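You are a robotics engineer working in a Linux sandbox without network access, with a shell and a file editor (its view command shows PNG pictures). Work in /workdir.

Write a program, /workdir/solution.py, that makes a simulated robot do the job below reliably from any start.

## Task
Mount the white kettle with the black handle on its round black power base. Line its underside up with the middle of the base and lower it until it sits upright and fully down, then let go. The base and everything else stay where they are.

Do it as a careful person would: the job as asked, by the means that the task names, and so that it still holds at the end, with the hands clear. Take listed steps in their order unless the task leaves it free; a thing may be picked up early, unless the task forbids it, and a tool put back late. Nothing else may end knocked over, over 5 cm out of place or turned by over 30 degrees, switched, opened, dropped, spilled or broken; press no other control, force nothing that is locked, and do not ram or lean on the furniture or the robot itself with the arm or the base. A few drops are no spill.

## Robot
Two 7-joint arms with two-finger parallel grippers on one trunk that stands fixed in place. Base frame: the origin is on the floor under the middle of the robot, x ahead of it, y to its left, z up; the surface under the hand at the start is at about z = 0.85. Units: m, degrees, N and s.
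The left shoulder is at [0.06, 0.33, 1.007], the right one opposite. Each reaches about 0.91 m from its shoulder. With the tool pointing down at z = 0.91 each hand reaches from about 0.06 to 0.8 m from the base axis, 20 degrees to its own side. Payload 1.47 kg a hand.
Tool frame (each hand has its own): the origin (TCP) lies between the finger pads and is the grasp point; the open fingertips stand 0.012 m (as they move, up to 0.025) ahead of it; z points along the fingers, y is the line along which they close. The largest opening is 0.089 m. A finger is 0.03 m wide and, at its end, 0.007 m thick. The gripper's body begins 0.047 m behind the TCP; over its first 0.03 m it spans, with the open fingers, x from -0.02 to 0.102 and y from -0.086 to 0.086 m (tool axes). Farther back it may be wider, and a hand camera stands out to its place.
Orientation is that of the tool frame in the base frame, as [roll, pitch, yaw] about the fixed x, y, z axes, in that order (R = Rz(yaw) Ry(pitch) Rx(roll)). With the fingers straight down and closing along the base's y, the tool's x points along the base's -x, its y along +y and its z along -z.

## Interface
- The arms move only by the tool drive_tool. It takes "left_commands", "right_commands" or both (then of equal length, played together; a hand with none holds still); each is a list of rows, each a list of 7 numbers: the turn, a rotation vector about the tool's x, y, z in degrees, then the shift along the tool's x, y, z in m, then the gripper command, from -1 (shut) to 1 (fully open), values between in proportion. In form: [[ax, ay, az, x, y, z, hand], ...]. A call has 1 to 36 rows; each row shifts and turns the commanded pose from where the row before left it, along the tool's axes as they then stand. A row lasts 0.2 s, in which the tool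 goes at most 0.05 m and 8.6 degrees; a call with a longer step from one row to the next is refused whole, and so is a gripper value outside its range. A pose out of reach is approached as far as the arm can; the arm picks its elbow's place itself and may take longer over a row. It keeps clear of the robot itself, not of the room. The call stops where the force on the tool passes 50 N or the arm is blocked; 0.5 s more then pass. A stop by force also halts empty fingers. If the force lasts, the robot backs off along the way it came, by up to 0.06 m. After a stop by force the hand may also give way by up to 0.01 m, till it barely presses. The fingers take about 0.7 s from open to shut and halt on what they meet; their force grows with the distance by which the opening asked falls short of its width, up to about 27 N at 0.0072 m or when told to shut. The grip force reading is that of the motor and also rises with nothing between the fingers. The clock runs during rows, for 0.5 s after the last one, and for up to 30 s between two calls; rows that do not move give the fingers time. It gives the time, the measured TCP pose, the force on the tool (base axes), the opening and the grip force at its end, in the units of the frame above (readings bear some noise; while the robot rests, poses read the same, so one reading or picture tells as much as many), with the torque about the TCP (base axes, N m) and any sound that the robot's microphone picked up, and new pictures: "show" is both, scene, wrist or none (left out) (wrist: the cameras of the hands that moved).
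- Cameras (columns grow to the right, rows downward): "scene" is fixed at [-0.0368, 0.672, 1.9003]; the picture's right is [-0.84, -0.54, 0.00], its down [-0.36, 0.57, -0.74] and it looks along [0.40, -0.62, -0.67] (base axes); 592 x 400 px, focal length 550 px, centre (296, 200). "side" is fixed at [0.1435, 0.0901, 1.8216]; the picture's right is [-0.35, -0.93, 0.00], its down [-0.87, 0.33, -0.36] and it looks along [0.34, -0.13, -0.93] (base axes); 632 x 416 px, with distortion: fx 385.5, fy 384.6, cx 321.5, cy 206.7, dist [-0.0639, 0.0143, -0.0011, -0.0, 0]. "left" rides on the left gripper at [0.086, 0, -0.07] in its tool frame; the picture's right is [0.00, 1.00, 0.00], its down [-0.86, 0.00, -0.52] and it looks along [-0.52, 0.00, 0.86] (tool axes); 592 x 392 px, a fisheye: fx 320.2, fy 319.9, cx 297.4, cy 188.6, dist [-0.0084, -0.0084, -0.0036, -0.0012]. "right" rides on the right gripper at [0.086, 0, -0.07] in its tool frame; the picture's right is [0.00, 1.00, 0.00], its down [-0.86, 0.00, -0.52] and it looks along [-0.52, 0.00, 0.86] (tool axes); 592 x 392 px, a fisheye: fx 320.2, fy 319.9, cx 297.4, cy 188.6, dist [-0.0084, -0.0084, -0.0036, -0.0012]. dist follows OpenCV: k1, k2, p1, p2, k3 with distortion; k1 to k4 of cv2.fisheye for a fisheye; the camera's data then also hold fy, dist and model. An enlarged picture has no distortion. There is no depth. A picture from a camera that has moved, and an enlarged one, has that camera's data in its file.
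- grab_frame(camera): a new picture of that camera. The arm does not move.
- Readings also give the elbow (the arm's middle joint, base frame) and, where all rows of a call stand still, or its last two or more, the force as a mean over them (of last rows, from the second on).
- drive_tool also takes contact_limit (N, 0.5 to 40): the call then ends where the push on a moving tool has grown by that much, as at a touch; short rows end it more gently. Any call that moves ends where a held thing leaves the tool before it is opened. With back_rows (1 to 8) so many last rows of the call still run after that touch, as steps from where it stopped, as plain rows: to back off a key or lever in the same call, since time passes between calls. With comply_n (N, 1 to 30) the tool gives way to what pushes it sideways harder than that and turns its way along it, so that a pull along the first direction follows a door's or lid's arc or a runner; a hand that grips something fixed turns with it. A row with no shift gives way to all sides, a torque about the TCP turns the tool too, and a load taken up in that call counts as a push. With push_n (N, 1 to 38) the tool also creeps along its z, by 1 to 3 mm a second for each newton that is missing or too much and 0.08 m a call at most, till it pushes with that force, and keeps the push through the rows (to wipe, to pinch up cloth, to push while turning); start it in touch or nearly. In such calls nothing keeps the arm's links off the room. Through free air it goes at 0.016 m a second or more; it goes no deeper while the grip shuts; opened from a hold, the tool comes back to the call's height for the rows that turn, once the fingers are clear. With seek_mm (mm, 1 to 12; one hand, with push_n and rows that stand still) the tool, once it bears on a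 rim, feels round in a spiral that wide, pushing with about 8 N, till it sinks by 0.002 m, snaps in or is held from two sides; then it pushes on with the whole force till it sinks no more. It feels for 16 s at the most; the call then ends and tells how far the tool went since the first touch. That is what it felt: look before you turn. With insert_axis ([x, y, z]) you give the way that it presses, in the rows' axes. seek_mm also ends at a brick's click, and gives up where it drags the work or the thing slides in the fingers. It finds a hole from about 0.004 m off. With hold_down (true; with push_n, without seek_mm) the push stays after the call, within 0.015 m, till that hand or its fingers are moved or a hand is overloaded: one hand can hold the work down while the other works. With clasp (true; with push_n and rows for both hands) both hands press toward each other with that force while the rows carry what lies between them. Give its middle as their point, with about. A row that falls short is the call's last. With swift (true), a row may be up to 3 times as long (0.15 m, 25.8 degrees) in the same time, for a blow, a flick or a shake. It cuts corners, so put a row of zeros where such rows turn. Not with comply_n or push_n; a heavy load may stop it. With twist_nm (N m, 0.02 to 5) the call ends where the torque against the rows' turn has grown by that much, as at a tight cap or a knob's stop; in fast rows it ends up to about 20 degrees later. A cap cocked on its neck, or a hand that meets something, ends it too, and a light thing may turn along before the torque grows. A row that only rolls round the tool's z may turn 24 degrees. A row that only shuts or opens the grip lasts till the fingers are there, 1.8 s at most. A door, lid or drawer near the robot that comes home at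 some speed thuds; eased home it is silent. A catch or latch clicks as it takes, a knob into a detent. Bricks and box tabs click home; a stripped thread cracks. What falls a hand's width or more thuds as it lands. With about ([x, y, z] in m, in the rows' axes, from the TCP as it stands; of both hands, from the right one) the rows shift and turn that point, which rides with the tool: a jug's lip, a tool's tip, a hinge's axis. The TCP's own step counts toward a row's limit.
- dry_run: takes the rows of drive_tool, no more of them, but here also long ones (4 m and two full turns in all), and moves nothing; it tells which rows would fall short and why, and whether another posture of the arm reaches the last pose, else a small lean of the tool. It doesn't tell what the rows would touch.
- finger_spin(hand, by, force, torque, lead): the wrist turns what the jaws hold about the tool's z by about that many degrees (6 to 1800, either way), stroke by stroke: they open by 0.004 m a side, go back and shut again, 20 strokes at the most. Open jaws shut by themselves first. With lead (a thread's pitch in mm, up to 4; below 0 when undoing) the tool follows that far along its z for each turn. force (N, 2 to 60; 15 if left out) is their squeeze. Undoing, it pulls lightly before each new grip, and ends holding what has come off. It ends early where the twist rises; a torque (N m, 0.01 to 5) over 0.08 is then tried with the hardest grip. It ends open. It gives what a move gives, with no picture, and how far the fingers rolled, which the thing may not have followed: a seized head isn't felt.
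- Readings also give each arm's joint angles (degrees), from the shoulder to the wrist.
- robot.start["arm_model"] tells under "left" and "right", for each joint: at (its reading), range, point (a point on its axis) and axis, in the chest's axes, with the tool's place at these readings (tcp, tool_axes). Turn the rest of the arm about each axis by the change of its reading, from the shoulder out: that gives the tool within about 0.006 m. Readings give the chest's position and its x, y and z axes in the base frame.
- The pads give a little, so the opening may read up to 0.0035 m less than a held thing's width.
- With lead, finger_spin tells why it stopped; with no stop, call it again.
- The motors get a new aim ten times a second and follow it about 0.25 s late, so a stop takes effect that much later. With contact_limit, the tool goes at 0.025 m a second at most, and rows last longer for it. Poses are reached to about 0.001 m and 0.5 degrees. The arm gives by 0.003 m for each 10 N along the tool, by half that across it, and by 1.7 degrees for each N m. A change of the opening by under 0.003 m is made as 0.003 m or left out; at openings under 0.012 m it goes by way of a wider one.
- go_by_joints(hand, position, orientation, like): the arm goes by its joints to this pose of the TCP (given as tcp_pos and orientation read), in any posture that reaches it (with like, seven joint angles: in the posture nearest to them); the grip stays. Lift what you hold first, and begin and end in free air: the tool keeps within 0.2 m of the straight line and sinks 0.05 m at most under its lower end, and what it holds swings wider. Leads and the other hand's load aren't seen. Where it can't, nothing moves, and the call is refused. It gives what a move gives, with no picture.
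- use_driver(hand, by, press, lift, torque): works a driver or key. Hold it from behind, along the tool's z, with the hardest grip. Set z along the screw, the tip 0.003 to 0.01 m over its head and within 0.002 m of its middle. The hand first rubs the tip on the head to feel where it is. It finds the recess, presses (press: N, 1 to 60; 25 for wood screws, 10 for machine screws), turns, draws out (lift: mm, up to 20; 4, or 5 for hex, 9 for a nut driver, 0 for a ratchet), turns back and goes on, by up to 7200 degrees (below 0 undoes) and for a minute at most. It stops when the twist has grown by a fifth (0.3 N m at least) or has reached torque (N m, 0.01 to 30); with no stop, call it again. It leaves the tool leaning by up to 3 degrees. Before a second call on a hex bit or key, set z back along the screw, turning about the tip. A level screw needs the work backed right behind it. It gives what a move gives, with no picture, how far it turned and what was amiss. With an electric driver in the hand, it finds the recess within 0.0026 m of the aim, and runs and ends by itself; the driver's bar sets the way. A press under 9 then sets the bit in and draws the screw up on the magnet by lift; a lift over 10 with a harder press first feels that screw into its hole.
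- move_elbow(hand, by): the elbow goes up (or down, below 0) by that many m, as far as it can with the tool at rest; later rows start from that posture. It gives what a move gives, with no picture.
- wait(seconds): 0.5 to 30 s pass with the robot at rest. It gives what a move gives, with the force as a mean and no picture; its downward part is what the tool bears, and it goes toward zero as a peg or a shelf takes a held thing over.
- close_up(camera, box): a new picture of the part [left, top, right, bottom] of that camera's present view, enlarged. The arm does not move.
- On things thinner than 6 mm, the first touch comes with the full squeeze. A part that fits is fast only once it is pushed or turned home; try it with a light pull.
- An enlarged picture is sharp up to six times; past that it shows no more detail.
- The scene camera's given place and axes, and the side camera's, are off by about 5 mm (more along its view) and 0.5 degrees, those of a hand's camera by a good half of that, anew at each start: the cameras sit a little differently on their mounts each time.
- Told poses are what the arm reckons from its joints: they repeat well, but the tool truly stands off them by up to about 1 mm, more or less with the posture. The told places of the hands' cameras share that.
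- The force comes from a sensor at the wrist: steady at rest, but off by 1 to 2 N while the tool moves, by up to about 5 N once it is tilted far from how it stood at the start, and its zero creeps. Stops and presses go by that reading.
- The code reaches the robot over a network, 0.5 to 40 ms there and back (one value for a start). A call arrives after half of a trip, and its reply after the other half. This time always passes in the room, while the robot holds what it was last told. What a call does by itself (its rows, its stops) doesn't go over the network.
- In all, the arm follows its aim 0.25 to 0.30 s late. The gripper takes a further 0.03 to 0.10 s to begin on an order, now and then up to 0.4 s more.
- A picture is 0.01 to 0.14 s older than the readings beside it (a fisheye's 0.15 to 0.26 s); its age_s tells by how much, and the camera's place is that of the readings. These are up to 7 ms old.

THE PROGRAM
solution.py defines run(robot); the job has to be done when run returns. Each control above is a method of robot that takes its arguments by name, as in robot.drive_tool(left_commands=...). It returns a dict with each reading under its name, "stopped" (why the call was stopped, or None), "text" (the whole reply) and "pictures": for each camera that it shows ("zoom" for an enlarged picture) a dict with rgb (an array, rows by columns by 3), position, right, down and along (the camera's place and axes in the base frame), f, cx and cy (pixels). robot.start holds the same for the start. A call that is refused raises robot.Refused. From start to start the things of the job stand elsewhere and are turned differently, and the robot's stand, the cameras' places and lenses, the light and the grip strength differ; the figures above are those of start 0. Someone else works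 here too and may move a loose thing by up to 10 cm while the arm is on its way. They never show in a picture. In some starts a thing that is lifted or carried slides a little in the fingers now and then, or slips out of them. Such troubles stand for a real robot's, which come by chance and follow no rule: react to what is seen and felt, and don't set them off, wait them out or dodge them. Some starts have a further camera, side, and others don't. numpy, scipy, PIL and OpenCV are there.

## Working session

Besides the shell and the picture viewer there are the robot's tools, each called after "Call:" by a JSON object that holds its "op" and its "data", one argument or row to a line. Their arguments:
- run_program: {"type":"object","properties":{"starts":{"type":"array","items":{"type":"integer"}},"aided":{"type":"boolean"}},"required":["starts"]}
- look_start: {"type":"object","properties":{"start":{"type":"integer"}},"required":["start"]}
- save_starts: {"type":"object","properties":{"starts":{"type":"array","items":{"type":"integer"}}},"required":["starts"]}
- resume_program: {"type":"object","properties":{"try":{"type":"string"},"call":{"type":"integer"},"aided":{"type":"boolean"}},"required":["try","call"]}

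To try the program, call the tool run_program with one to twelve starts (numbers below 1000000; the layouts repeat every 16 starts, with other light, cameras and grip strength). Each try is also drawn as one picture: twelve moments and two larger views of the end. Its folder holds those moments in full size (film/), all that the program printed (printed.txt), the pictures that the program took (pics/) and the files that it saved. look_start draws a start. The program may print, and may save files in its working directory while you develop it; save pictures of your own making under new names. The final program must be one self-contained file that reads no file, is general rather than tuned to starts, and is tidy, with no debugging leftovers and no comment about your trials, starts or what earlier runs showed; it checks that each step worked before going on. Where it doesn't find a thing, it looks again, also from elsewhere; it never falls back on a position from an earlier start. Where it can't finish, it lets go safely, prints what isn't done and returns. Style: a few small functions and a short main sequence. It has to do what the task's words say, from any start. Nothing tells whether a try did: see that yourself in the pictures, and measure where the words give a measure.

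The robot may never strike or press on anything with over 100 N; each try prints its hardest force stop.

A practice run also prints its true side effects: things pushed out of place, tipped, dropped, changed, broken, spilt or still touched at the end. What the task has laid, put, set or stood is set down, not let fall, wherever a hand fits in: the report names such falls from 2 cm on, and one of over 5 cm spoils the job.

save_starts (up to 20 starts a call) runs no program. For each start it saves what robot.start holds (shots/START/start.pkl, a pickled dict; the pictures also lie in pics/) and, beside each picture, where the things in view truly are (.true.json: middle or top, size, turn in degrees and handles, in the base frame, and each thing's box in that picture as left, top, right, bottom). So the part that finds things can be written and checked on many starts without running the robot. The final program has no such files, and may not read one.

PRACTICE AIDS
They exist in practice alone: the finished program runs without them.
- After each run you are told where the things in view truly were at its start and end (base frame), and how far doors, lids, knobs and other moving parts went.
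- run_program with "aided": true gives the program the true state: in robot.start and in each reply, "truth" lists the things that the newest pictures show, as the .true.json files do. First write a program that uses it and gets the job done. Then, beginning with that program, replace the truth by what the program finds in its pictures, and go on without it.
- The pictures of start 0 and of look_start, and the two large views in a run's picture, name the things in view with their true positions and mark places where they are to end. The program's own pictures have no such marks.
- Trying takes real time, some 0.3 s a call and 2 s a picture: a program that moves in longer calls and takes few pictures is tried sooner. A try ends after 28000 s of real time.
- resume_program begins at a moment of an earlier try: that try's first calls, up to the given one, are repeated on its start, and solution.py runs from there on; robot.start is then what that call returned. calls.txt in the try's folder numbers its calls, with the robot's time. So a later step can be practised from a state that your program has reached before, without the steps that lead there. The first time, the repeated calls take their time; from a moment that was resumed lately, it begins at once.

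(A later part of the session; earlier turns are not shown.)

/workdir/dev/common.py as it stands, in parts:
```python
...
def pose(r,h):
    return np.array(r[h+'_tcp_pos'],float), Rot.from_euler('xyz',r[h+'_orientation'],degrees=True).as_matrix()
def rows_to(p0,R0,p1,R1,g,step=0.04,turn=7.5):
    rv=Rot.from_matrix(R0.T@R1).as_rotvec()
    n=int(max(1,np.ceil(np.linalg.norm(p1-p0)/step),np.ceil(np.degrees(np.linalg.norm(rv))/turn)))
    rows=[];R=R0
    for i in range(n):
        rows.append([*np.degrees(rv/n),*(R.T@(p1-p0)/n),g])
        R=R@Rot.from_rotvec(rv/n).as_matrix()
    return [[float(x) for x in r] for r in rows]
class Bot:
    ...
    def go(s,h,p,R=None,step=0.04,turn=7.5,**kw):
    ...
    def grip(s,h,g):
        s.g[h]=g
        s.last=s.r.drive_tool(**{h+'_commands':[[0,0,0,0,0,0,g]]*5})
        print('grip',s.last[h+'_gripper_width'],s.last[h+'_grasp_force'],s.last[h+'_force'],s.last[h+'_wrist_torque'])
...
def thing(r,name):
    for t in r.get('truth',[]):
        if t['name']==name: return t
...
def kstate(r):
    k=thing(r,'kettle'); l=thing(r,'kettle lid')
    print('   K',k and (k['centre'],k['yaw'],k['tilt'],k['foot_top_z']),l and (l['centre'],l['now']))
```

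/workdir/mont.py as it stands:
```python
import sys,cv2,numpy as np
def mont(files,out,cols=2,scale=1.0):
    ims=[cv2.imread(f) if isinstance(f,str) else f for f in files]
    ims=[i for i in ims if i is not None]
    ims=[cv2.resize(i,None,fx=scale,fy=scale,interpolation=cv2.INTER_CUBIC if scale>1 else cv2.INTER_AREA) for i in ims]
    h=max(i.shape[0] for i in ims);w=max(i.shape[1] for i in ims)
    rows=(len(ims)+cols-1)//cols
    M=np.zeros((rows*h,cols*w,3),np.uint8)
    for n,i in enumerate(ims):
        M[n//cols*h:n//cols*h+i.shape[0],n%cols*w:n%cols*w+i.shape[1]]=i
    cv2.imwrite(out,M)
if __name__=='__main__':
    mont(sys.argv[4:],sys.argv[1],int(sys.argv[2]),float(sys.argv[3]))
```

View /workdir/v/z.png

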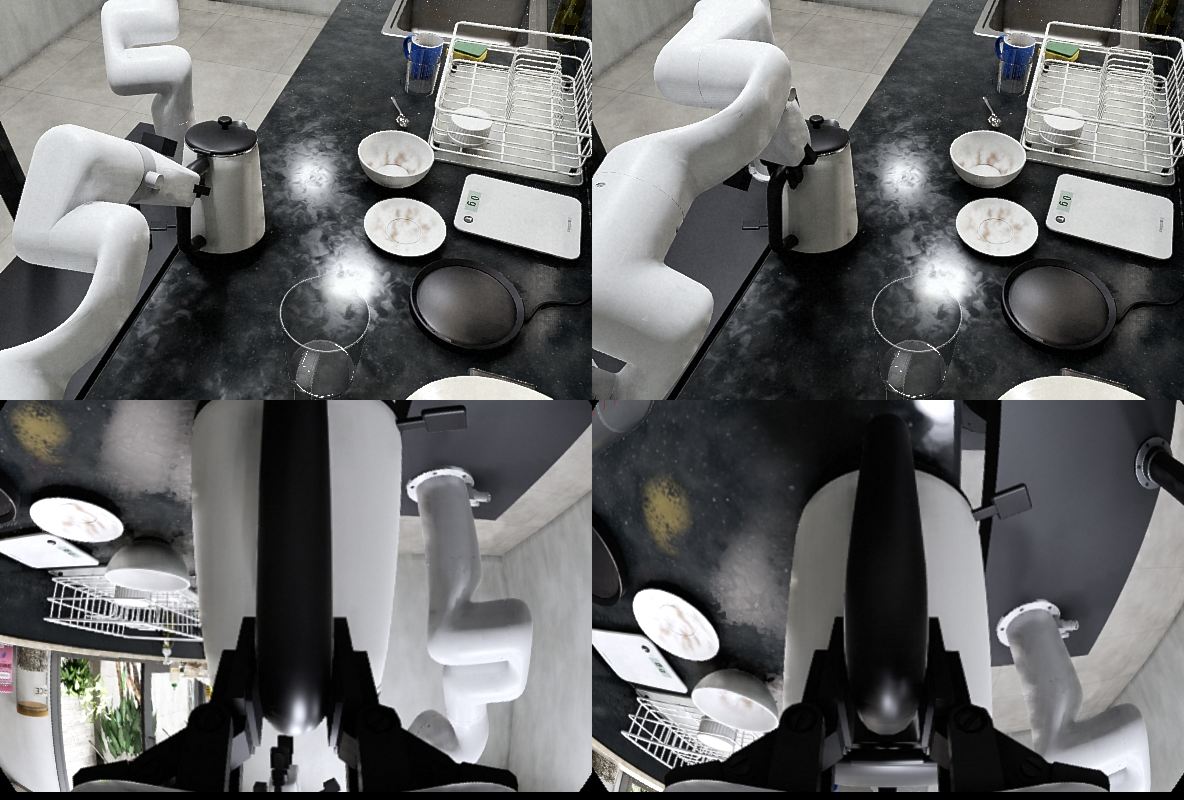

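```bash
cd /workdir; cat > dev/kinb.py <<'E'
import numpy as np, pickle
from scipy.spatial.transform import Rotation as Rot
class Arm:
    def __init__(s,start,h):
        m=start['arm_model'][h]; s.h=h
        s.q0=np.radians(m['at']); s.lim=np.radians(m['range']); c=np.array(start['chest position'])
        s.pt=np.array(m['point'])+c; s.ax=np.array(m['axis']); s.ax/=np.linalg.norm(s.ax,axis=1)[:,None]
        s.tcp=np.array(m['tcp'])+c; s.R=Rot.from_matrix(np.array(m['tool_axes']).T).as_matrix()
        s.K=np.array([np.cross(np.eye(3),a) for a in s.ax])
    def fk(s,q):
        n=len(q); R=np.tile(np.eye(3),(n,1,1)); t=np.zeros((n,3)); P=np.zeros((n,7,3)); A=np.zeros((n,7,3))
        for i in range(7):
            P[:,i]=R@s.pt[i]+t; A[:,i]=R@s.ax[i]
            a=(q[:,i]-s.q0[i])[:,None,None]
            R=R@(np.eye(3)+np.sin(a)*s.K[i]+(1-np.cos(a))*(s.K[i]@s.K[i])); t=P[:,i]-R@s.pt[i]
        return R@s.tcp+t,R@s.R,P,A
    def ik(s,p,R,q,it=40):
        for _ in range(it):
            x,X,P,A=s.fk(q); e=np.hstack([p-x,0.3*Rot.from_matrix(R@X.transpose(0,2,1)).as_rotvec()])
            Jt=np.concatenate([np.cross(A,x[:,None]-P),0.3*A],2)
            d=(Jt@np.linalg.solve(Jt.transpose(0,2,1)@Jt+1e-4*np.eye(6),e[...,None]))[...,0]
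            d*=np.minimum(1,0.4/np.abs(d).max(1,keepdims=True).clip(1e-9))
            q=np.clip(q+d,s.lim[:,0],s.lim[:,1])
        return q,np.linalg.norm(e,axis=1)<1e-3
    def seeds(s,n,rng): return rng.uniform(s.lim[:,0],s.lim[:,1],(n,7))
def load(s): return pickle.load(open(f'/workdir/shots/{s}/start.pkl','rb'))
def side_grasp(axis,yaw,side,dip=0,r=0.086,z=0.183,z0=0.85):
    e=np.array([np.cos(yaw),np.sin(yaw),0]); up=np.array([0,0,1.]); d=side*np.cross(up,e); t=np.radians(dip)
    tz=np.cos(t)*d-np.sin(t)*up
    return np.array([axis[0],axis[1],z0])+r*e+z*up,np.column_stack([e,np.cross(tz,e),tz])
E
cat > dev/t2.py <<'E'
import sys; sys.path.insert(0,'dev')
from kinb import *
np.set_printoptions(precision=2,suppress=True,linewidth=200)
st=load(5); a=Arm(st,'left'); rng=np.random.default_rng(0)
for ax,yaw in (((0.307,0.141),7),((0.74,0.078),75)):
  for dip in (0,20):
    p,R=side_grasp(ax,np.radians(yaw),-1,dip)
    q,ok=a.ik(p,R,a.seeds(400,rng)); q=q[ok]; x,X,P,A=a.fk(q)
    m=np.degrees(np.minimum(q-a.lim[:,0],a.lim[:,1]-q).min(1))
    g=(P[:,3,2]>1.12)&(m>12)
    print('dip',dip,ok.sum(),g.sum())
    idx=np.where(g)[0]; idx=idx[np.argsort(q[idx,6])][::max(1,len(idx)//9)]
    for i in idx: print(np.degrees(q[i]).round(),'elb',P[i,3],'wr',P[i,4],m[i].round())
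E
python3 dev/t2.py
```

```text
dip 0 201 82
[-58. -19.  42. 154.  90. 106. -51.] elb [0.06 0.26 1.3 ] wr [0.31 0.39 1.09] 27.0
[-77. -28.  59. 154.  95. 117. -50.] elb [0.08 0.21 1.28] wr [0.31 0.39 1.09] 27.0
[ 12. -15. -24. 154.  83.  88. -50.] elb [0.04 0.36 1.3 ] wr [0.31 0.39 1.09] 27.0
[ 40. -22. -50. 154.  78.  78. -48.] elb [0.03 0.41 1.29] wr [0.31 0.39 1.09] 27.0
[  86.   51. -110.  155.  108.  140.  -46.] elb [0.12 0.12 1.2 ] wr [0.31 0.39 1.09] 26.0
[-118.   43.  112.  156.   67.   57.  -42.] elb [0.02 0.52 1.24] wr [0.31 0.39 1.08] 25.0
[-99. -68.  74. 157. 124. 156. -35.] elb [0.15 0.07 1.13] wr [0.3  0.39 1.08] 22.0
[-110.   65.  106.  158.   48.   39.  -29.] elb [0.02 0.59 1.15] wr [0.3  0.39 1.07] 23.0
[ -68.   38.   58.  139. -110.  -64.  115.] elb [0.18 0.5  1.22] wr [0.39 0.4  0.96] 31.0
[ -80.   64.   77.  135. -135.  -43.  138.] elb [0.15 0.59 1.13] wr [0.42 0.4  0.98] 37.0
dip 20 198 77
[-74. -47.  52. 150.  90. 117. -39.] elb [0.05 0.13 1.23] wr [0.31 0.36 1.16] 31.0
[ 120.   37. -136.  150.   85.  105.  -38.] elb [0.02 0.18 1.26] wr [0.31 0.36 1.16] 31.0
[-51. -33.  37. 150.  83.  98. -38.] elb [0.01 0.22 1.28] wr [0.31 0.36 1.16] 31.0
[-39. -29.  27. 150.  80.  92. -37.] elb [-0.    0.25  1.29] wr [0.31 0.36 1.16] 31.0
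[ -3. -25.  -3. 151.  73.  77. -34.] elb [-0.02  0.33  1.29] wr [0.3  0.36 1.16] 30.0
[-149.   31.  148.  152.   64.   62.  -28.] elb [-0.02  0.41  1.28] wr [0.3  0.36 1.15] 26.0
[ 46. -39. -45. 153.  56.  53. -23.] elb [-0.02  0.47  1.26] wr [0.3  0.36 1.15] 28.0
[ 53. -44. -50. 154.  50.  48. -19.] elb [-0.02  0.5   1.24] wr [0.29 0.36 1.14] 27.0
[-109.   70.  113.  158.    7.   33.   13.] elb [0.02 0.6  1.12] wr [0.29 0.38 1.1 ] 23.0
[ -12.    7.   -1.  136. -106.  -77.  127.] elb [0.15 0.35 1.29] wr [0.41 0.41 1.06] 18.0
dip 0 109 34
[ 151.  -59. -116.  109.    1.  -57.   39.] elb [0.31 0.42 1.14] wr [0.51 0.17 0.99] 24.0
[ 154.  -54. -124.  109.    1.  -57.   47.] elb [0.31 0.4  1.16] wr [0.51 0.18 0.98] 21.0
[ 157.  -51. -128.  109.    0.  -56.   52.] elb [0.31 0.39 1.16] wr [0.51 0.18 0.97] 18.0
[ 162.  -47. -137.  109.   -0.  -57.   60.] elb [0.3  0.37 1.18] wr [0.51 0.19 0.97] 13.0
[  7.  39.   7. 108.  -3. -57.  87.] elb [0.28 0.3  1.2 ] wr [0.52 0.22 0.96] 38.0
[ 18.  39.  -7. 108.  -3. -57.  96.] elb [0.28 0.27 1.2 ] wr [0.53 0.23 0.96] 38.0
[ 27.  40. -20. 108.  -4. -58. 105.] elb [0.27 0.24 1.2 ] wr [0.53 0.24 0.96] 37.0
[-145.  -43.  149.  108.   -4.  -58.  112.] elb [0.27 0.22 1.19] wr [0.53 0.25 0.96] 26.0
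[ 43.  47. -43. 108.  -5. -58. 122.] elb [0.26 0.19 1.18] wr [0.53 0.26 0.97] 37.0
[ 45.  49. -46. 108.  -5. -59. 125.] elb [0.26 0.19 1.17] wr [0.54 0.27 0.97] 36.0
[-129.  -54.  124.  107.   -5.  -59.  135.] elb [0.26 0.16 1.15] wr [0.54 0.28 0.98] 36.0
[-126.  -60.  116.  107.   -5.  -60.  144.] elb [0.25 0.14 1.13] wr [0.54 0.28 0.99] 31.0
dip 20 226 66
[ -38.   39.   59.   96. -137.   15. -163.] elb [0.25 0.42 1.22] wr [0.56 0.29 1.14] 12.0
[ 161.  -29. -146.   91. -152.    6. -134.] elb [0.24 0.36 1.24] wr [0.57 0.27 1.17] 14.0
[-148.  -25.  161.   91.  153.    6.  -56.] elb [0.21 0.25 1.25] wr [0.55 0.17 1.18] 14.0
[-125.  -31.  134.   95.  139.   13.  -29.] elb [0.2  0.2  1.24] wr [0.53 0.15 1.15] 36.0
[-33.  65.  88.  99.  46. -50. -10.] elb [0.31 0.43 1.13] wr [0.52 0.15 1.13] 45.0
[-28.  44.  66. 104.  42. -37.  18.] elb [0.28 0.39 1.2 ] wr [0.51 0.15 1.09] 58.0
[ 162.  -33. -134.  109.   29.  -31.   45.] elb [0.25 0.35 1.23] wr [0.51 0.17 1.07] 13.0
[ -6.  28.  26. 111.  14. -28.  68.] elb [0.24 0.33 1.24] wr [0.51 0.2  1.05] 67.0
[-145.  -30.  147.  109.  -29.  -31.  127.] elb [0.23 0.25 1.24] wr [0.53 0.27 1.06] 28.0
[ 48.  38. -55. 105. -41. -36. 150.] elb [0.23 0.21 1.22] wr [0.54 0.29 1.08] 25.0
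```

```bash
cd /workdir; cat >> dev/common.py <<'E'
def side_grasp(axis,yaw,side,dip=0,r=0.086,z=0.183,z0=0.85,roll=0):
    e=np.array([np.cos(yaw),np.sin(yaw),0]); up=np.array([0,0,1.]); d=side*np.cross(up,e); t=np.radians(dip)
    tz=np.cos(t)*d-np.sin(t)*up; u=np.sin(t)*d+np.cos(t)*up
    tx=np.cos(np.radians(roll))*e+np.sin(np.radians(roll))*u
    return np.array([axis[0],axis[1],z0])+r*e+z*up,np.column_stack([tx,np.cross(tz,tx),tz])
def rpy(R): return [float(a) for a in Rot.from_matrix(R).as_euler('xyz',degrees=True)]
E
cat > dev/e4.py <<'E'
def run(robot):
    b=Bot(robot); s=robot.start
    k=np.array(thing(s,'kettle lid')['centre']); yaw=np.radians(thing(s,'kettle')['yaw'])
    h='left'
    p,R=pose(s,'right'); b.go('right',[0.4,-0.2,1.2])
    p,R=pose(s,h); b.go(h,[p[0],p[1],1.2]); b.go(h,[0.4,0.35,1.2])
    first=True
    for (r,z,dip,roll) in [(0.085,0.183,20,0),(0.085,0.183,0,0),(0.085,0.183,35,0),(0.123,0.13,20,90)]:
        print('== grasp',r,z,dip,roll)
        p,R=side_grasp(k,yaw,-1,dip,r,z,roll=roll)
        if first:
            b.last=robot.go_by_joints(hand=h,position=list(p-0.12*R[:,2]+[0,0,0.05]),orientation=rpy(R),like=[-3,-25,-3,151,73,77,-34]); print(b.last['time'],b.last['left_joint angles']); first=False
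        b.grip(h,0.15 if roll==0 else 0.0)
        b.go(h,p-0.08*R[:,2],R,show='wrist'); b.go(h,p,R,step=0.01,show='both');kstate(b.last); b.grip(h,-1)
        b.go(h,p+[0,0,0.04],R,step=0.005,show='scene'); kstate(b.last)
        w=robot.wait(seconds=5); print('wait',w[h+'_force'],w[h+'_wrist_torque']); kstate(robot.grab_frame(camera='scene'))
        robot.grab_frame(camera=h)
        b.go(h,p,R,step=0.005,show='scene'); kstate(b.last)
        b.grip(h,0.15 if roll==0 else 0.0)
        b.go(h,p-0.08*R[:,2],R,step=0.02,show='scene'); kstate(b.last)
        k=np.array(thing(b.last,'kettle lid')['centre']); yaw=np.radians(thing(b.last,'kettle')['yaw'])
E
cat dev/common.py dev/e4.py > solution.py
```

```text
(no output)
```

Call:
{"op": "run_program", "data": {
  "starts": [5],
  "aided": true
}}

```text
start 5: the program ran to its end; ended at 98 s after 48 calls; force stops 0; side effects: none; picture: runs/005_start5/film.png
truly, at the start (base frame, m): kettle middle [0.335, 0.144, 0.948], turned 7.0 degrees; kettle base top [0.74, 0.078, 0.867], turned -90.0 degrees; kettle lid middle [0.307, 0.141, 1.049], turned to -0.0 degrees (shut 0.0, open 82.0); measuring jug middle [0.548, -0.115, 0.922], turned -90.0 degrees; kettle switch middle [0.371, 0.051, 0.872], turned to -0.0 degrees (shut 0.0, open 14.0); rice bowl middle [0.565, 0.365, 0.884], turned -90.0 degrees; saucer middle [0.615, 0.217, 0.86], turned -90.0 degrees; electric pot heat dial middle [0.643, -0.28, 0.902], turned to 210.0 degrees (shut 210.0, open 0.0); electric pot lid middle [0.773, -0.28, 1.065], turned -90.0 degrees
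truly, at the end (base frame, m): kettle middle [0.36, 0.135, 0.948], turned 15.0 degrees; kettle base top [0.74, 0.078, 0.867], turned -90.0 degrees; kettle lid middle [0.333, 0.129, 1.049], turned to -0.0 degrees (shut 0.0, open 82.0); rice bowl middle [0.565, 0.365, 0.884], turned -90.0 degrees; kettle switch middle [0.408, 0.048, 0.872], turned to 0.0 degrees (shut 0.0, open 14.0); saucer middle [0.615, 0.217, 0.86], turned -90.0 degrees; kitchen scale tare button middle [0.725, 0.271, 0.869], slid to -0.0 (shut 0.0, open 0.002); measuring jug middle [0.548, -0.115, 0.922], turned -90.0 degrees; kettle base middle [0.74, 0.078, 0.861], turned -90.0 degrees; electric pot heat dial middle [0.643, -0.28, 0.902], turned to 210.0 degrees (shut 210.0, open 0.0); teaspoon middle [0.535, 0.605, 0.857], turned -68.0 degrees; ramekin middle [0.698, 0.525, 0.901], turned -90.0 degrees; electric pot lid middle [0.773, -0.28, 1.065], turned -90.0 degrees; kitchen scale middle [0.815, 0.32, 0.859], turned -94.0 degrees
truly, parts that move: kettle lid turns from 0 (shut) to 82 (open) degrees: -0 at the start, -0 to -0 on the way, -0 at the end; kettle switch turns from 0 (shut) to 14 (open) degrees: -0 at the start, -0 to -0 on the way, 0 at the end; electric pot heat dial turns from 210 (shut) to 0 (open) degrees: 210 at the start, 210 to 210 on the way, 210 at the end; kitchen scale tare button slides from 0 (shut) to 2 (open) mm: -0 at the start, -0 to -0 on the way, -0 at the end
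 w 0.0508
left at [0.4031 0.152  1.0334] err 0.0006 F [-0.8, -1.0, 0.3] T [0.09, -0.08, 0.13] q [4.1, -27.3, -3.3, 145.8, 59.7, 67.6, -20.1] w 0.0508
   K ([0.347, 0.145, 0.948], 7.0, 0, [0.85, 1.046]) ([0.319, 0.142, 1.049], -0.0)
grip 0.0261 28.3 [-1.7, -1.0, -6.2] [0.13, -0.12, 0.12]
left at [0.403  0.1526 1.073 ] err 0.0004 F [-0.8, -1.0, -8.6] T [0.26, -0.42, 0.11] q [3.6, -29.9, -3.5, 142.0, 57.4, 71.0, -14.4] w 0.0261
   K ([0.365, 0.134, 0.98], 19.0, 10, [0.863, 1.097]) ([0.323, 0.119, 1.074], -0.0)
wait [-0.8, -1.0, -8.7] [0.24, -0.44, 0.12]
   K ([0.365, 0.134, 0.98], 19.0, 10, [0.863, 1.097]) ([0.323, 0.118, 1.074], -0.0)
left at [0.404  0.1525 1.0354] err 0.0025 F [1.8, -2.2, 0.3] T [0.01, 0.25, 0.31] q [4.1, -27.0, -3.6, 145.3, 59.5, 68.2, -18.4] w 0.0261
   K ([0.354, 0.134, 0.951], 14.0, 2, [0.849, 1.052]) ([0.323, 0.128, 1.051], -0.0)
grip 0.0513 0.0 [-0.9, -1.1, 0.3] [0.1, -0.08, 0.12]
left at [0.3948 0.2176 1.0755] err 0.0034 F [-1.1, -1.3, 0.0] T [0.11, -0.1, 0.16] q [-0.6, -30.3, -11.0, 140.7, 50.4, 78.9, -17.6] w 0.0513
   K ([0.356, 0.135, 0.948], 15.0, 0, [0.85, 1.046]) ([0.329, 0.129, 1.049], -0.0)
== grasp 0.123 0.13 20 90
grip 0.0441 0.0 [-1.0, -1.3, 0.5] [0.14, -0.09, 0.15]
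left at [0.4294 0.2332 1.0074] err 0.0011 F [-1.2, -1.3, 0.2] T [0.06, -0.06, 0.22] q [12.6, -20.0, -30.2, 148.4, 65.9, 71.8, -127.0] w 0.0441
left at [0.4469 0.1604 0.98  ] err 0.001 F [-1.2, -1.4, 0.2] T [0.07, -0.06, 0.22] q [19.8, -14.4, -23.1, 149.2, 80.0, 63.5, -131.9] w 0.0441
   K ([0.356, 0.135, 0.948], 15.0, 0, [0.85, 1.046]) ([0.329, 0.129, 1.049], -0.0)
grip 0.0232 28.3 [-0.5, -1.1, 0.3] [0.29, -0.74, 0.26]
left at [0.4488 0.1612 1.0208] err 0.0013 F [-1.0, -1.0, -8.5] T [0.3, -0.91, 0.17] q [18.9, -19.3, -21.8, 147.1, 75.8, 63.5, -123.4] w 0.0232
   K ([0.36, 0.136, 0.993], 15.0, 3, [0.889, 1.097]) ([0.338, 0.131, 1.095], -0.0)
wait [-1.2, -1.2, -8.7] [0.3, -0.93, 0.21]
   K ([0.36, 0.136, 0.994], 15.0, 4, [0.889, 1.098]) ([0.339, 0.13, 1.096], -0.0)
left at [0.447  0.1604 0.979 ] err 0.0014 F [-1.2, -1.3, -8.5] T [0.31, -0.91, 0.21] q [19.5, -14.2, -22.8, 149.0, 79.7, 63.5, -131.4] w 0.0232
   K ([0.358, 0.135, 0.951], 15.0, 3, [0.847, 1.055]) ([0.336, 0.13, 1.053], -0.0)
grip 0.0444 0.0 [-1.0, -1.1, 0.3] [0.06, -0.05, 0.18]
left at [0.4279 0.2332 1.0074] err 0.0005 F [-1.3, -1.4, 0.2] T [0.06, -0.07, 0.23] q [11.7, -20.5, -29.3, 148.8, 65.8, 71.6, -126.5] w 0.0444
   K ([0.36, 0.135, 0.948], 15.0, 0, [0.85, 1.046]) ([0.333, 0.129, 1.049], -0.0)
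```

```bash
cd /workdir; d=$(ls -d runs/*_start5 | tail -n 1); sed 's/ q \[.*\] w/ w/; s/left at//' $d/printed.txt | head -n 46
```

```text
right at [ 0.4    -0.2004  1.1998] err 0.0004 F [0.2, 0.6, -0.6] T [-0.08, 0.02, 0.0] w 0.0887
 [0.3351 0.2007 1.2002] err 0.0011 F [-0.4, -0.4, -0.3] T [0.05, -0.06, 0.0] w 0.0887
 [0.4004 0.3512 1.1998] err 0.0013 F [-0.1, -0.1, 0.1] T [0.01, -0.03, 0.01] w 0.0887
== grasp 0.085 0.183 20 0
7.2 [-4.0, -28.9, -22.3, 138.2, 55.6, 93.9, -23.7]
grip 0.0508 0.1 [-1.2, -1.1, 0.2] [0.05, -0.07, 0.19]
 [0.3815 0.2261 1.0611] err 0.001 F [-1.2, -1.0, 0.0] T [0.02, -0.06, 0.18] w 0.0508
 [0.3924 0.1509 1.0323] err 0.0013 F [-1.0, -1.3, -0.3] T [-0.01, -0.06, 0.17] w 0.0508
   K ([0.335, 0.144, 0.948], 7.0, 0, [0.85, 1.046]) ([0.307, 0.141, 1.049], -0.0)
grip 0.0267 27.9 [-2.5, -1.5, -5.3] [0.06, 0.16, 0.26]
 [0.391  0.1521 1.0723] err 0.0011 F [-1.3, -1.3, -8.9] T [0.12, -0.56, 0.18] w 0.0264
   K ([0.34, 0.144, 0.988], 6.0, 4, [0.883, 1.092]) ([0.306, 0.141, 1.086], -0.0)
wait [-1.0, -1.4, -8.8] [0.13, -0.57, 0.17]
   K ([0.34, 0.144, 0.988], 6.0, 4, [0.883, 1.093]) ([0.306, 0.141, 1.087], -0.0)
 [0.3926 0.1514 1.0352] err 0.0025 F [0.8, -1.2, -4.0] T [-0.02, -0.12, 0.2] w 0.0264
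   K ([0.339, 0.143, 0.952], 6.0, 2, [0.85, 1.054]) ([0.308, 0.14, 1.051], -0.0)
grip 0.0508 0.1 [-1.2, -1.3, 0.2] [0.06, -0.06, 0.19]
 [0.3803 0.2247 1.0584] err 0.003 F [-1.0, -1.4, -0.1] T [0.02, -0.06, 0.16] w 0.0508
   K ([0.341, 0.144, 0.948], 7.0, 0, [0.85, 1.046]) ([0.313, 0.141, 1.049], -0.0)
== grasp 0.085 0.183 0 0
grip 0.0508 0.2 [-0.9, -1.4, 0.1] [0.05, -0.06, 0.16]
 [0.3882 0.2311 1.0336] err 0.0009 F [-1.2, -1.4, -0.7] T [-0.15, -0.02, 0.2] w 0.0508
 [0.3964 0.1514 1.0319] err 0.0015 F [-1.0, -1.9, -0.3] T [-0.09, -0.01, 0.19] w 0.0508
   K ([0.341, 0.144, 0.948], 7.0, 0, [0.85, 1.046]) ([0.313, 0.141, 1.049], -0.0)
grip 0.0264 27.7 [-2.8, -2.1, -7.2] [-0.11, -0.06, 0.23]
 [0.3973 0.1516 1.0736] err 0.0007 F [-1.3, -1.4, -9.8] T [-0.1, -0.54, 0.23] w 0.0264
   K ([0.346, 0.144, 0.991], 6.0, 3, [0.887, 1.094]) ([0.313, 0.142, 1.09], -0.0)
wait [-1.3, -1.5, -10.0] [-0.13, -0.53, 0.23]
   K ([0.346, 0.144, 0.991], 6.0, 3, [0.887, 1.094]) ([0.313, 0.142, 1.09], -0.0)
 [0.3979 0.1517 1.0336] err 0.0009 F [-0.4, -1.1, -6.6] T [0.02, -0.23, 0.12] w 0.0264
   K ([0.346, 0.144, 0.951], 6.0, 2, [0.849, 1.053]) ([0.314, 0.142, 1.051], -0.0)
grip 0.0508 0.0 [-1.4, -1.6, -0.6] [-0.15, -0.02, 0.24]
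 [0.3874 0.2307 1.0328] err 0.0003 F [-1.3, -1.9, -0.6] T [-0.13, -0.01, 0.21] w 0.0508
   K ([0.347, 0.145, 0.948], 7.0, 0, [0.85, 1.046]) ([0.319, 0.142, 1.049], -0.0)
== grasp 0.085 0.183 35 0
grip 0.0508 0.0 [-1.2, -1.9, -0.7] [-0.14, -0.02, 0.22]
 [0.3957 0.2173 1.0795] err 0.0007 F [-0.7, -1.0, 0.0] T [0.06, -0.08, 0.11] w 0.0508
 [0.4031 0.152  1.0334] err 0.0006 F [-0.8, -1.0, 0.3] T [0.09, -0.08, 0.13] w 0.0508
   K ([0.347, 0.145, 0.948], 7.0, 0, [0.85, 1.046]) ([0.319, 0.142, 1.049], -0.0)
grip 0.0261 28.3 [-1.7, -1.0, -6.2] [0.13, -0.12, 0.12]
 [0.403  0.1526 1.073 ] err 0.0004 F [-0.8, -1.0, -8.6] T [0.26, -0.42, 0.11] w 0.0261
   K ([0.365, 0.134, 0.98], 19.0, 10, [0.863, 1.097]) ([0.323, 0.119, 1.074], -0.0)
wait [-0.8, -1.0, -8.7] [0.24, -0.44, 0.12]
   K ([0.365, 0.134, 0.98], 19.0, 10, [0.863, 1.097]) ([0.323, 0.118, 1.074], -0.0)
 [0.404  0.1525 1.0354] err 0.0025 F [1.8, -2.2, 0.3] T [0.01, 0.25, 0.31] w 0.0261
   K ([0.354, 0.134, 0.951], 14.0, 2, [0.849, 1.052]) ([0.323, 0.128, 1.051], -0.0)
```

```bash
cd /workdir; d=runs/005_start5; ls $d/pics | grep png | tr '\n' ' '; python3 mont.py v/z.png 3 1 $(ls $d/pics/*left.png | sed -n '2p;3p;4p;11p;12p;13p') $(ls $d/pics/*scene.png | sed -n '3p;17p;18p')
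```

```text
000_left.png 000_right.png 000_scene.png 000_side.png 007_left.png 008_left.png 008_scene.png 010_scene.png 013_scene.png 014_left.png 015_scene.png 017_scene.png 019_left.png 020_left.png 020_scene.png 022_scene.png 025_scene.png 026_left.png 027_scene.png 029_scene.png 031_left.png 032_left.png 032_scene.png 034_scene.png 037_scene.png 038_left.png 039_scene.png 041_scene.png 043_left.png 044_left.png 044_scene.png 046_scene.png 049_scene.png 050_left.png 051_scene.png 053_scene.png 
```

View /workdir/v/z.png

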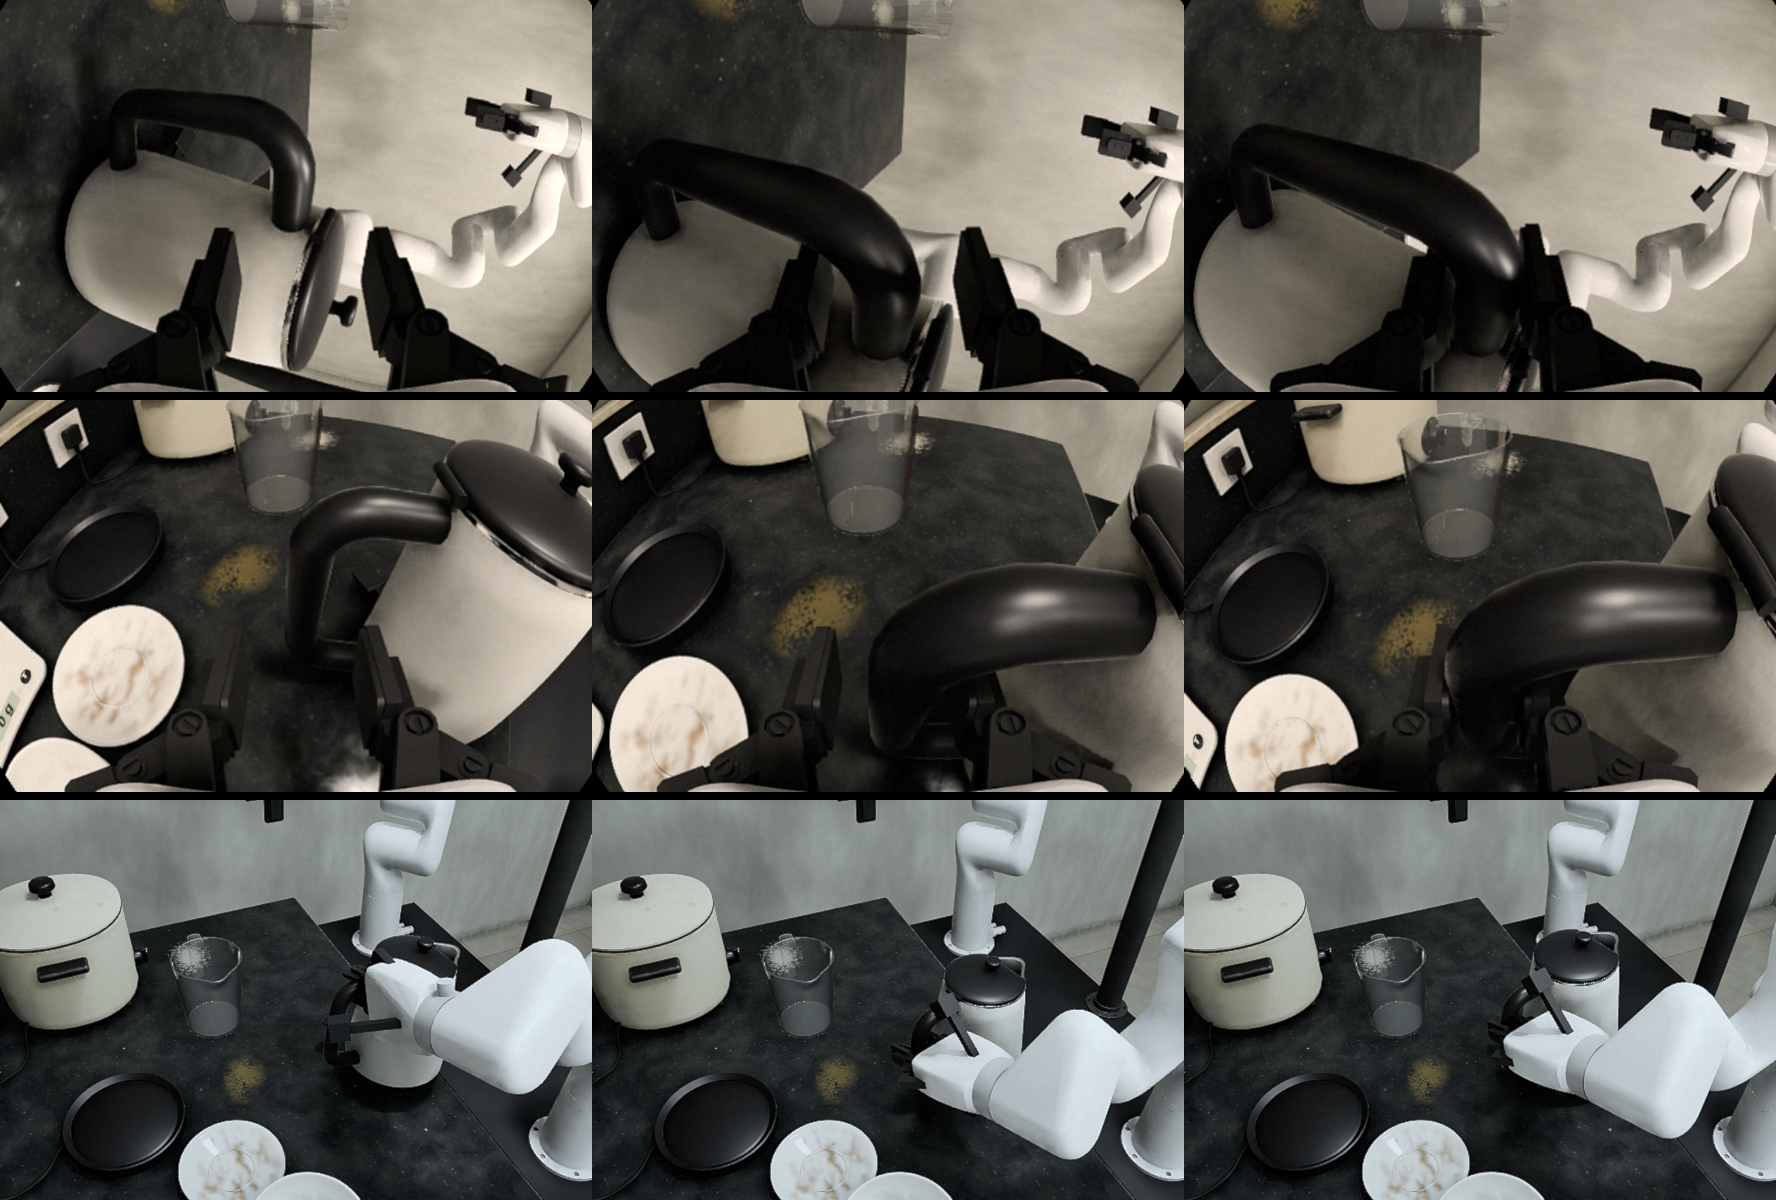

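```bash
cd /workdir; cat >> dev/kinb.py <<'E'
def g_grasp(axis,yaw,side,dip=30,z0=0.85):
    e=np.array([np.cos(yaw),np.sin(yaw),0]); up=np.array([0,0,1.]); d=side*np.cross(up,e); t=np.radians(dip)
    tz=np.cos(t)*d-np.sin(t)*up; tx=np.sin(t)*d+np.cos(t)*up
    return np.array([axis[0],axis[1],z0])+0.123*e+0.125*up,np.column_stack([tx,np.cross(tz,tx),tz])
E
cat > dev/t3.py <<'E'
import sys; sys.path.insert(0,'dev')
from kinb import *
np.set_printoptions(precision=2,suppress=True,linewidth=220)
st=load(5); a=Arm(st,'left'); rng=np.random.default_rng(0)
dip=float(sys.argv[1])
for ax,base in (((0.26,0.11),(0.9,0.08)),((0.33,-0.04),(0.69,-0.03)),((0.42,0.13),(0.85,0.0))):
  print('kettle',ax,'base',base)
  for dy in range(-180,91,30):
    s_=''
    for s in (-1,1):
        yaw=np.radians(dy-90*s)
        p,R=g_grasp(ax,yaw,s,dip)
        q,ok=a.ik(p-0.1*R[:,2],R,a.seeds(150,rng)); q=q[ok]
        if not len(q): s_+=' | none'; continue
        q0=q.copy(); sc=np.full(len(q),99.)
        df=np.radians(-20 if s<0 else -45)
        path=[(p-t*R[:,2],R) for t in (0.1,0.05,0)]+[g_grasp(np.array(ax)*(1-t)+np.array(base)*t,np.radians(dy)*(1-t)+df*t-s*np.pi/2,s,dip,0.89) for t in np.linspace(0,1,25)]
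        for pp,RR in path:
            q,ok=a.ik(pp,RR,q,5); x,X,P,A=a.fk(q)
            m=np.degrees(np.minimum(q-a.lim[:,0],a.lim[:,1]-q).min(1))
            sc=np.minimum.reduce([sc,np.where(ok,99,-99),m,(P[:,3,2]-1.08)*300,(P[:,4,2]-0.98)*500])
        i=sc.argmax(); s_+=' | s%+d %3.0f %s -> %s'%(s,sc[i],np.degrees(q0[i]).round().astype(int),np.degrees(q[i]).round().astype(int))
    print('%4d'%dy,s_)
E
time python3 dev/t3.py 30
```

```text
kettle (0.26, 0.11) base (0.9, 0.08)
-180  | s-1  -5 [  -9   54   71   76    3  113 -113] -> [  4  69  13  32  10  22 -25] | s+1  27 [ -52   46   83   99   -5  124 -131] -> [  4  48  30  72  27  11 -55]
-150  | s-1  -5 [ -37   42   73   98   15   94 -112] -> [  5  69   9  32  16  22 -28] | s+1  27 [ -94   57  106  128    0  106 -110] -> [  2  48  33  72  21  10 -51]
-120  | s-1  -5 [ -79   42   97  123   19   73 -104] -> [  5  69  10  32  14  22 -27] | s+1  15 [ -46  -37   16  149   34  123 -155] -> [-126  -60  117   67  110   49  -76]
 -90  | s-1  -5 [-110   73  113  150   -8   52  -69] -> [  1  70  21  32  -2  21 -21] | s+1 -99 [ 158 -111   15  170  141  -91 -126] -> [ 175  -74  -53   -3   95  -49 -175]
 -60  | s-1  -5 [-162   81  141  175   16   50  -69] -> [  6  69   6  31  20  23 -29] | s+1  12 [  90  -73   29  165  159  -44 -119] -> [ 37  47 -25  66  84  31 -78]
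 -30  | s-1 -11 [  54  -93    0  168  153  -50 -149] -> [ 15  75 -38  23  69  32 -38] | s+1  17 [ 46 -42  65 145 150 -45 -82] -> [-127  -59  119   67  109   48  -76]
   0  | s-1  -9 [ 64 -52  48 161 154 -69 -73] -> [ -4  75  48  29 -38  25  -9] | s+1  15 [-14 -31 108 117 146 -64 -66] -> [-126  -61  116   67  111   49  -75]
  30  | s-1  -6 [108   1   6 139 149 -94 -22] -> [ -1  71  28  32 -12  22 -17] | s+1  10 [164  63 -98 119   2  74  87] -> [-15  63  61  70 -48  16  -6]
  60  | s-1 -10 [ 60  -3  38 120 -20 118 158] -> [ -5  76  52  28 -43  26  -8] | s+1  13 [131  62 -88  94   3  96  98] -> [-13  61  57  71 -40  13 -11]
  90  | s-1  -9 [141  69 -96  93  15 131 113] -> [ -4  74  44  29 -33  24 -10] | s+1  12 [ 92  45 -52  72 -12 118 124] -> [-14  62  59  70 -44  14  -9]
kettle (0.33, -0.04) base (0.69, -0.03)
-180  | none | s+1  31 [   0   43   36   64   13  128 -137] -> [  24   26   26   91  120   -9 -128]
-150  | s-1  22 [  23   50    8   49   46  111 -115] -> [  31   26   -4   93  106   -6 -100] | s+1  40 [ 123  -23 -103  113   25   99 -127] -> [ 86  30 -51 101 108  17 -91]
-120  | s-1  49 [  -8   21   32   99   50   79 -115] -> [  22   27    7   88  120  -10 -119] | s+1  27 [  -9  -27   15  146   57   98 -130] -> [  23   26   27   90  125  -10 -134]
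 -90  | s-1  48 [   9   -9    5  133   71   63 -116] -> [  24   27    5   90  114   -9 -112] | s+1  25 [-105   43  133  155 -137  -31   85] -> [ -23   48   72  102 -109   19   67]
 -60  | s-1  36 [-106   36  118  145 -131  -19   83] -> [ -38   45   69  100 -110   23   75] | s+1  27 [  55  -41   35  153  141  -11 -111] -> [-89 -34 122 102 109  21 -88]
 -30  | s-1  22 [  37  -48   28  159  141  -17 -111] -> [-112  -35  128   98  106   12  -82] | s+1  37 [134   7 -30 128 106 -57 -55] -> [ 23  23  13 112 -27 -15  16]
   0  | s-1  29 [ 14 -33  74 140 143 -52 -70] -> [-99 -52 104 101 113  29 -71] | s+1  50 [ 48  12  47 112 -69  83 121] -> [  12   27   21   94 -112   -7   97]
  30  | s-1  35 [ 57  -7  40 127 -41  99 134] -> [  18   27   -7   88 -120  -10  119] | s+1  40 [ 78  36  10  72 -58 104 120] -> [  19   27   14   88 -130  -10  118]
  60  | s-1  40 [-44 -41 116  87 -10 113 124] -> [ -15   29   35   96 -104    4   87] | none
  90  | none | none
kettle (0.42, 0.13) base (0.85, 0.0)
-180  | none | none
-150  | none | s+1  32 [ -50   36   58   88    9  119 -133] -> [ 19  43  19  76  38   6 -55]
-120  | s-1  19 [-44  55  72  80   8  88 -99] -> [ 12  52   6  61  15   7 -21] | s+1  33 [ -10   -4   -9  124   37  108 -142] -> [ 30  42   3  73  60  12 -68]
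 -90  | s-1  19 [ -81   30   82  116   34   64 -106] -> [ 16  53   0  60  27   8 -29] | s+1  15 [  -5  -43  -15  158   47   87 -118] -> [ 30  42   4  73  59  11 -67]
 -60  | s-1  16 [  -4  -21  -10  144   68   59 -113] -> [ 27  55 -20  57  57  15 -45] | s+1   8 [-52 -50  28 171 -99 -87  55] -> [ -3  53  45  75 -43   7   5]
 -30  | s-1  14 [-46 -28  10 161 -96 -57  55] -> [ -4  57  29  59 -40  10  15] | s+1  21 [  31  -46   43  153  147  -20 -106] -> [-118  -55  124   71  103   37  -73]
   0  | s-1   8 [ 68 -46   4 170 110 -57 -67] -> [  2  54  19  61 -19   7   2] | s+1  30 [103   7 -19 128 111 -64 -52] -> [ 11  45  29  78  14   3 -38]
  30  | s-1  16 [ 59  -7  23 145 128 -79 -40] -> [ 27  55 -20  57  58  15 -45] | s+1  20 [142  26 -82 117 -39  65 109] -> [ -4  55  47  74 -48   8   8]
  60  | s-1  13 [ 99  -6 -21 126 -39 109 143] -> [ -5  58  32  58 -45  11  18] | s+1  22 [100  47 -63  82 -18  88 105] -> [ -2  53  44  75 -41   6   4]
  90  | s-1  14 [ 90  25 -30  89 -19 121 145] -> [ -5  58  31  59 -43  11  17] | none
real	0m6.665s
user	0m6.617s
sys	0m0.084s
```

```bash
cd /workdir; cat > dev/t4.py <<'E'
import sys; sys.path.insert(0,'dev')
from kinb import *
c=load(5)['pictures']['scene']
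for u,v in [(514,205),(383,137)]:
    d=c['along']+(u-c['cx'])/c['f']*c['right']+(v-c['cy'])/c['f']*c['down']; print(c['position']+d*(0.745-c['position'][2])/d[2])
E
python3 dev/t4.py
cat > dev/e5.py <<'E'
def segdist(p,a,b):
    t=np.clip(((p-a)*(b-a)).sum(-1)/((b-a)**2).sum(-1),0,1); return np.linalg.norm(p-a-t[...,None]*(b-a),axis=-1)
def run(robot):
    np.set_printoptions(precision=2,suppress=True,linewidth=220)
    b=Bot(robot); s0=robot.start
    k=np.array(thing(s0,'kettle lid')['centre'])[:2]; yaw=np.radians(thing(s0,'kettle')['yaw'])
    bt=thing(s0,'kettle base'); base=np.array(bt.get('top') or bt.get('centre'))[:2]
    h='left'; a=Arm(s0,h); rng=np.random.default_rng(0); dip=30
    p,R=pose(s0,'right'); b.go('right',[p[0],p[1],1.2]); b.go('right',[0.45,-0.35,1.2])
    p,R=pose(s0,h); b.go(h,[p[0],p[1],1.22])
    best=(-999,)
    for s in (-1,1):
      for df in np.radians([-60,-40,-20,0]):
        dy=(yaw+s*np.pi/2+np.radians(230))%(2*np.pi)-np.radians(230)
        p,R=g_grasp(k,yaw,s,dip)
        q,ok=a.ik(p-0.1*R[:,2],R,a.seeds(150,rng)); q=q[ok]
        if not len(q): continue
        sc=np.full(len(q),99.); Q=[]
        via=np.array([0.55,thing(s0,'measuring jug')['centre'][1]+0.26])
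        path=[(p-t*R[:,2],R) for t in (0.1,0.05,0)]+[g_grasp(k*(1-t)**2+2*t*(1-t)*via+base*t*t,dy*(1-t)+df*t-s*np.pi/2,s,dip,0.89) for t in np.linspace(0,1,19)]
        for pp,RR in path:
            q,ok=a.ik(pp,RR,q,5); x,X,P,A=a.fk(q); Q.append(q)
            m=np.degrees(np.minimum(q-a.lim[:,0],a.lim[:,1]-q).min(1))
            own=np.minimum(segdist(P[:,6],P[:,0],P[:,3]),segdist(P[:,4],P[:,0]-[0,0,.3],P[:,0]))
            sc=np.minimum.reduce([sc,np.where(ok,99,-99),m,(P[:,3,2]-1.08)*300,(P[:,4,2]-0.98)*500,(own-0.14)*500])
        i=sc.argmax()
        if sc[i]>best[0]: best=(sc[i],s,np.degrees(df),path,np.degrees(np.array(Q)[:,i]))
    sc,s,df,path,Q=best; print('plan',sc,s,df)
    p,R=path[0]
    b.last=robot.go_by_joints(hand=h,position=list(p+[0,0,0.1]),orientation=rpy(R),like=list(Q[0]))
    b.grip(h,0.0)
    import io,contextlib
    def go(i,**kw):
        with contextlib.redirect_stdout(io.StringIO()): b.go(h,*path[i],**kw)
        print(i,b.last['stopped'],np.round(b.last['left_joint angles']).astype(int),Q[i].round().astype(int),b.last['left_elbow'][2],np.linalg.norm(pose(b.last,h)[0]-path[i][0]).round(4),b.last['left_force'])
    go(0); go(2,step=0.02); b.grip(h,-1); go(3,step=0.01)
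    rows=sum([rows_to(*path[i],*path[i+1],-1,1,90) for i in range(3,21)],[])
    print(robot.dry_run(left_commands=rows)['text'])
    for i in range(5,22,2): go(i,step=0.03,turn=6)
    kstate(robot.grab_frame(camera='scene'))
    p,R=path[-1]
    b.go(h,p-[0,0,0.04],R,step=0.005,contact_limit=6,show='both'); kstate(b.last)
    b.grip(h,0); p,R=pose(b.last,h); b.go(h,p-0.1*R[:,2],R,step=0.02,show='both'); kstate(b.last)
E
cat dev/kinb.py dev/common.py dev/e5.py > solution.py
cat > res.sh <<'E'
#!/bin/bash
n=$(ls runs | tail -n 1 | cut -d_ -f1); for d in runs/${n}_*; do echo "## $d"; cat $d/printed.txt; done
E
chmod +x res.sh
```

```text
[-0.0837394   0.00788128  0.745     ]
[ 0.05309979 -0.32871113  0.745     ]
```

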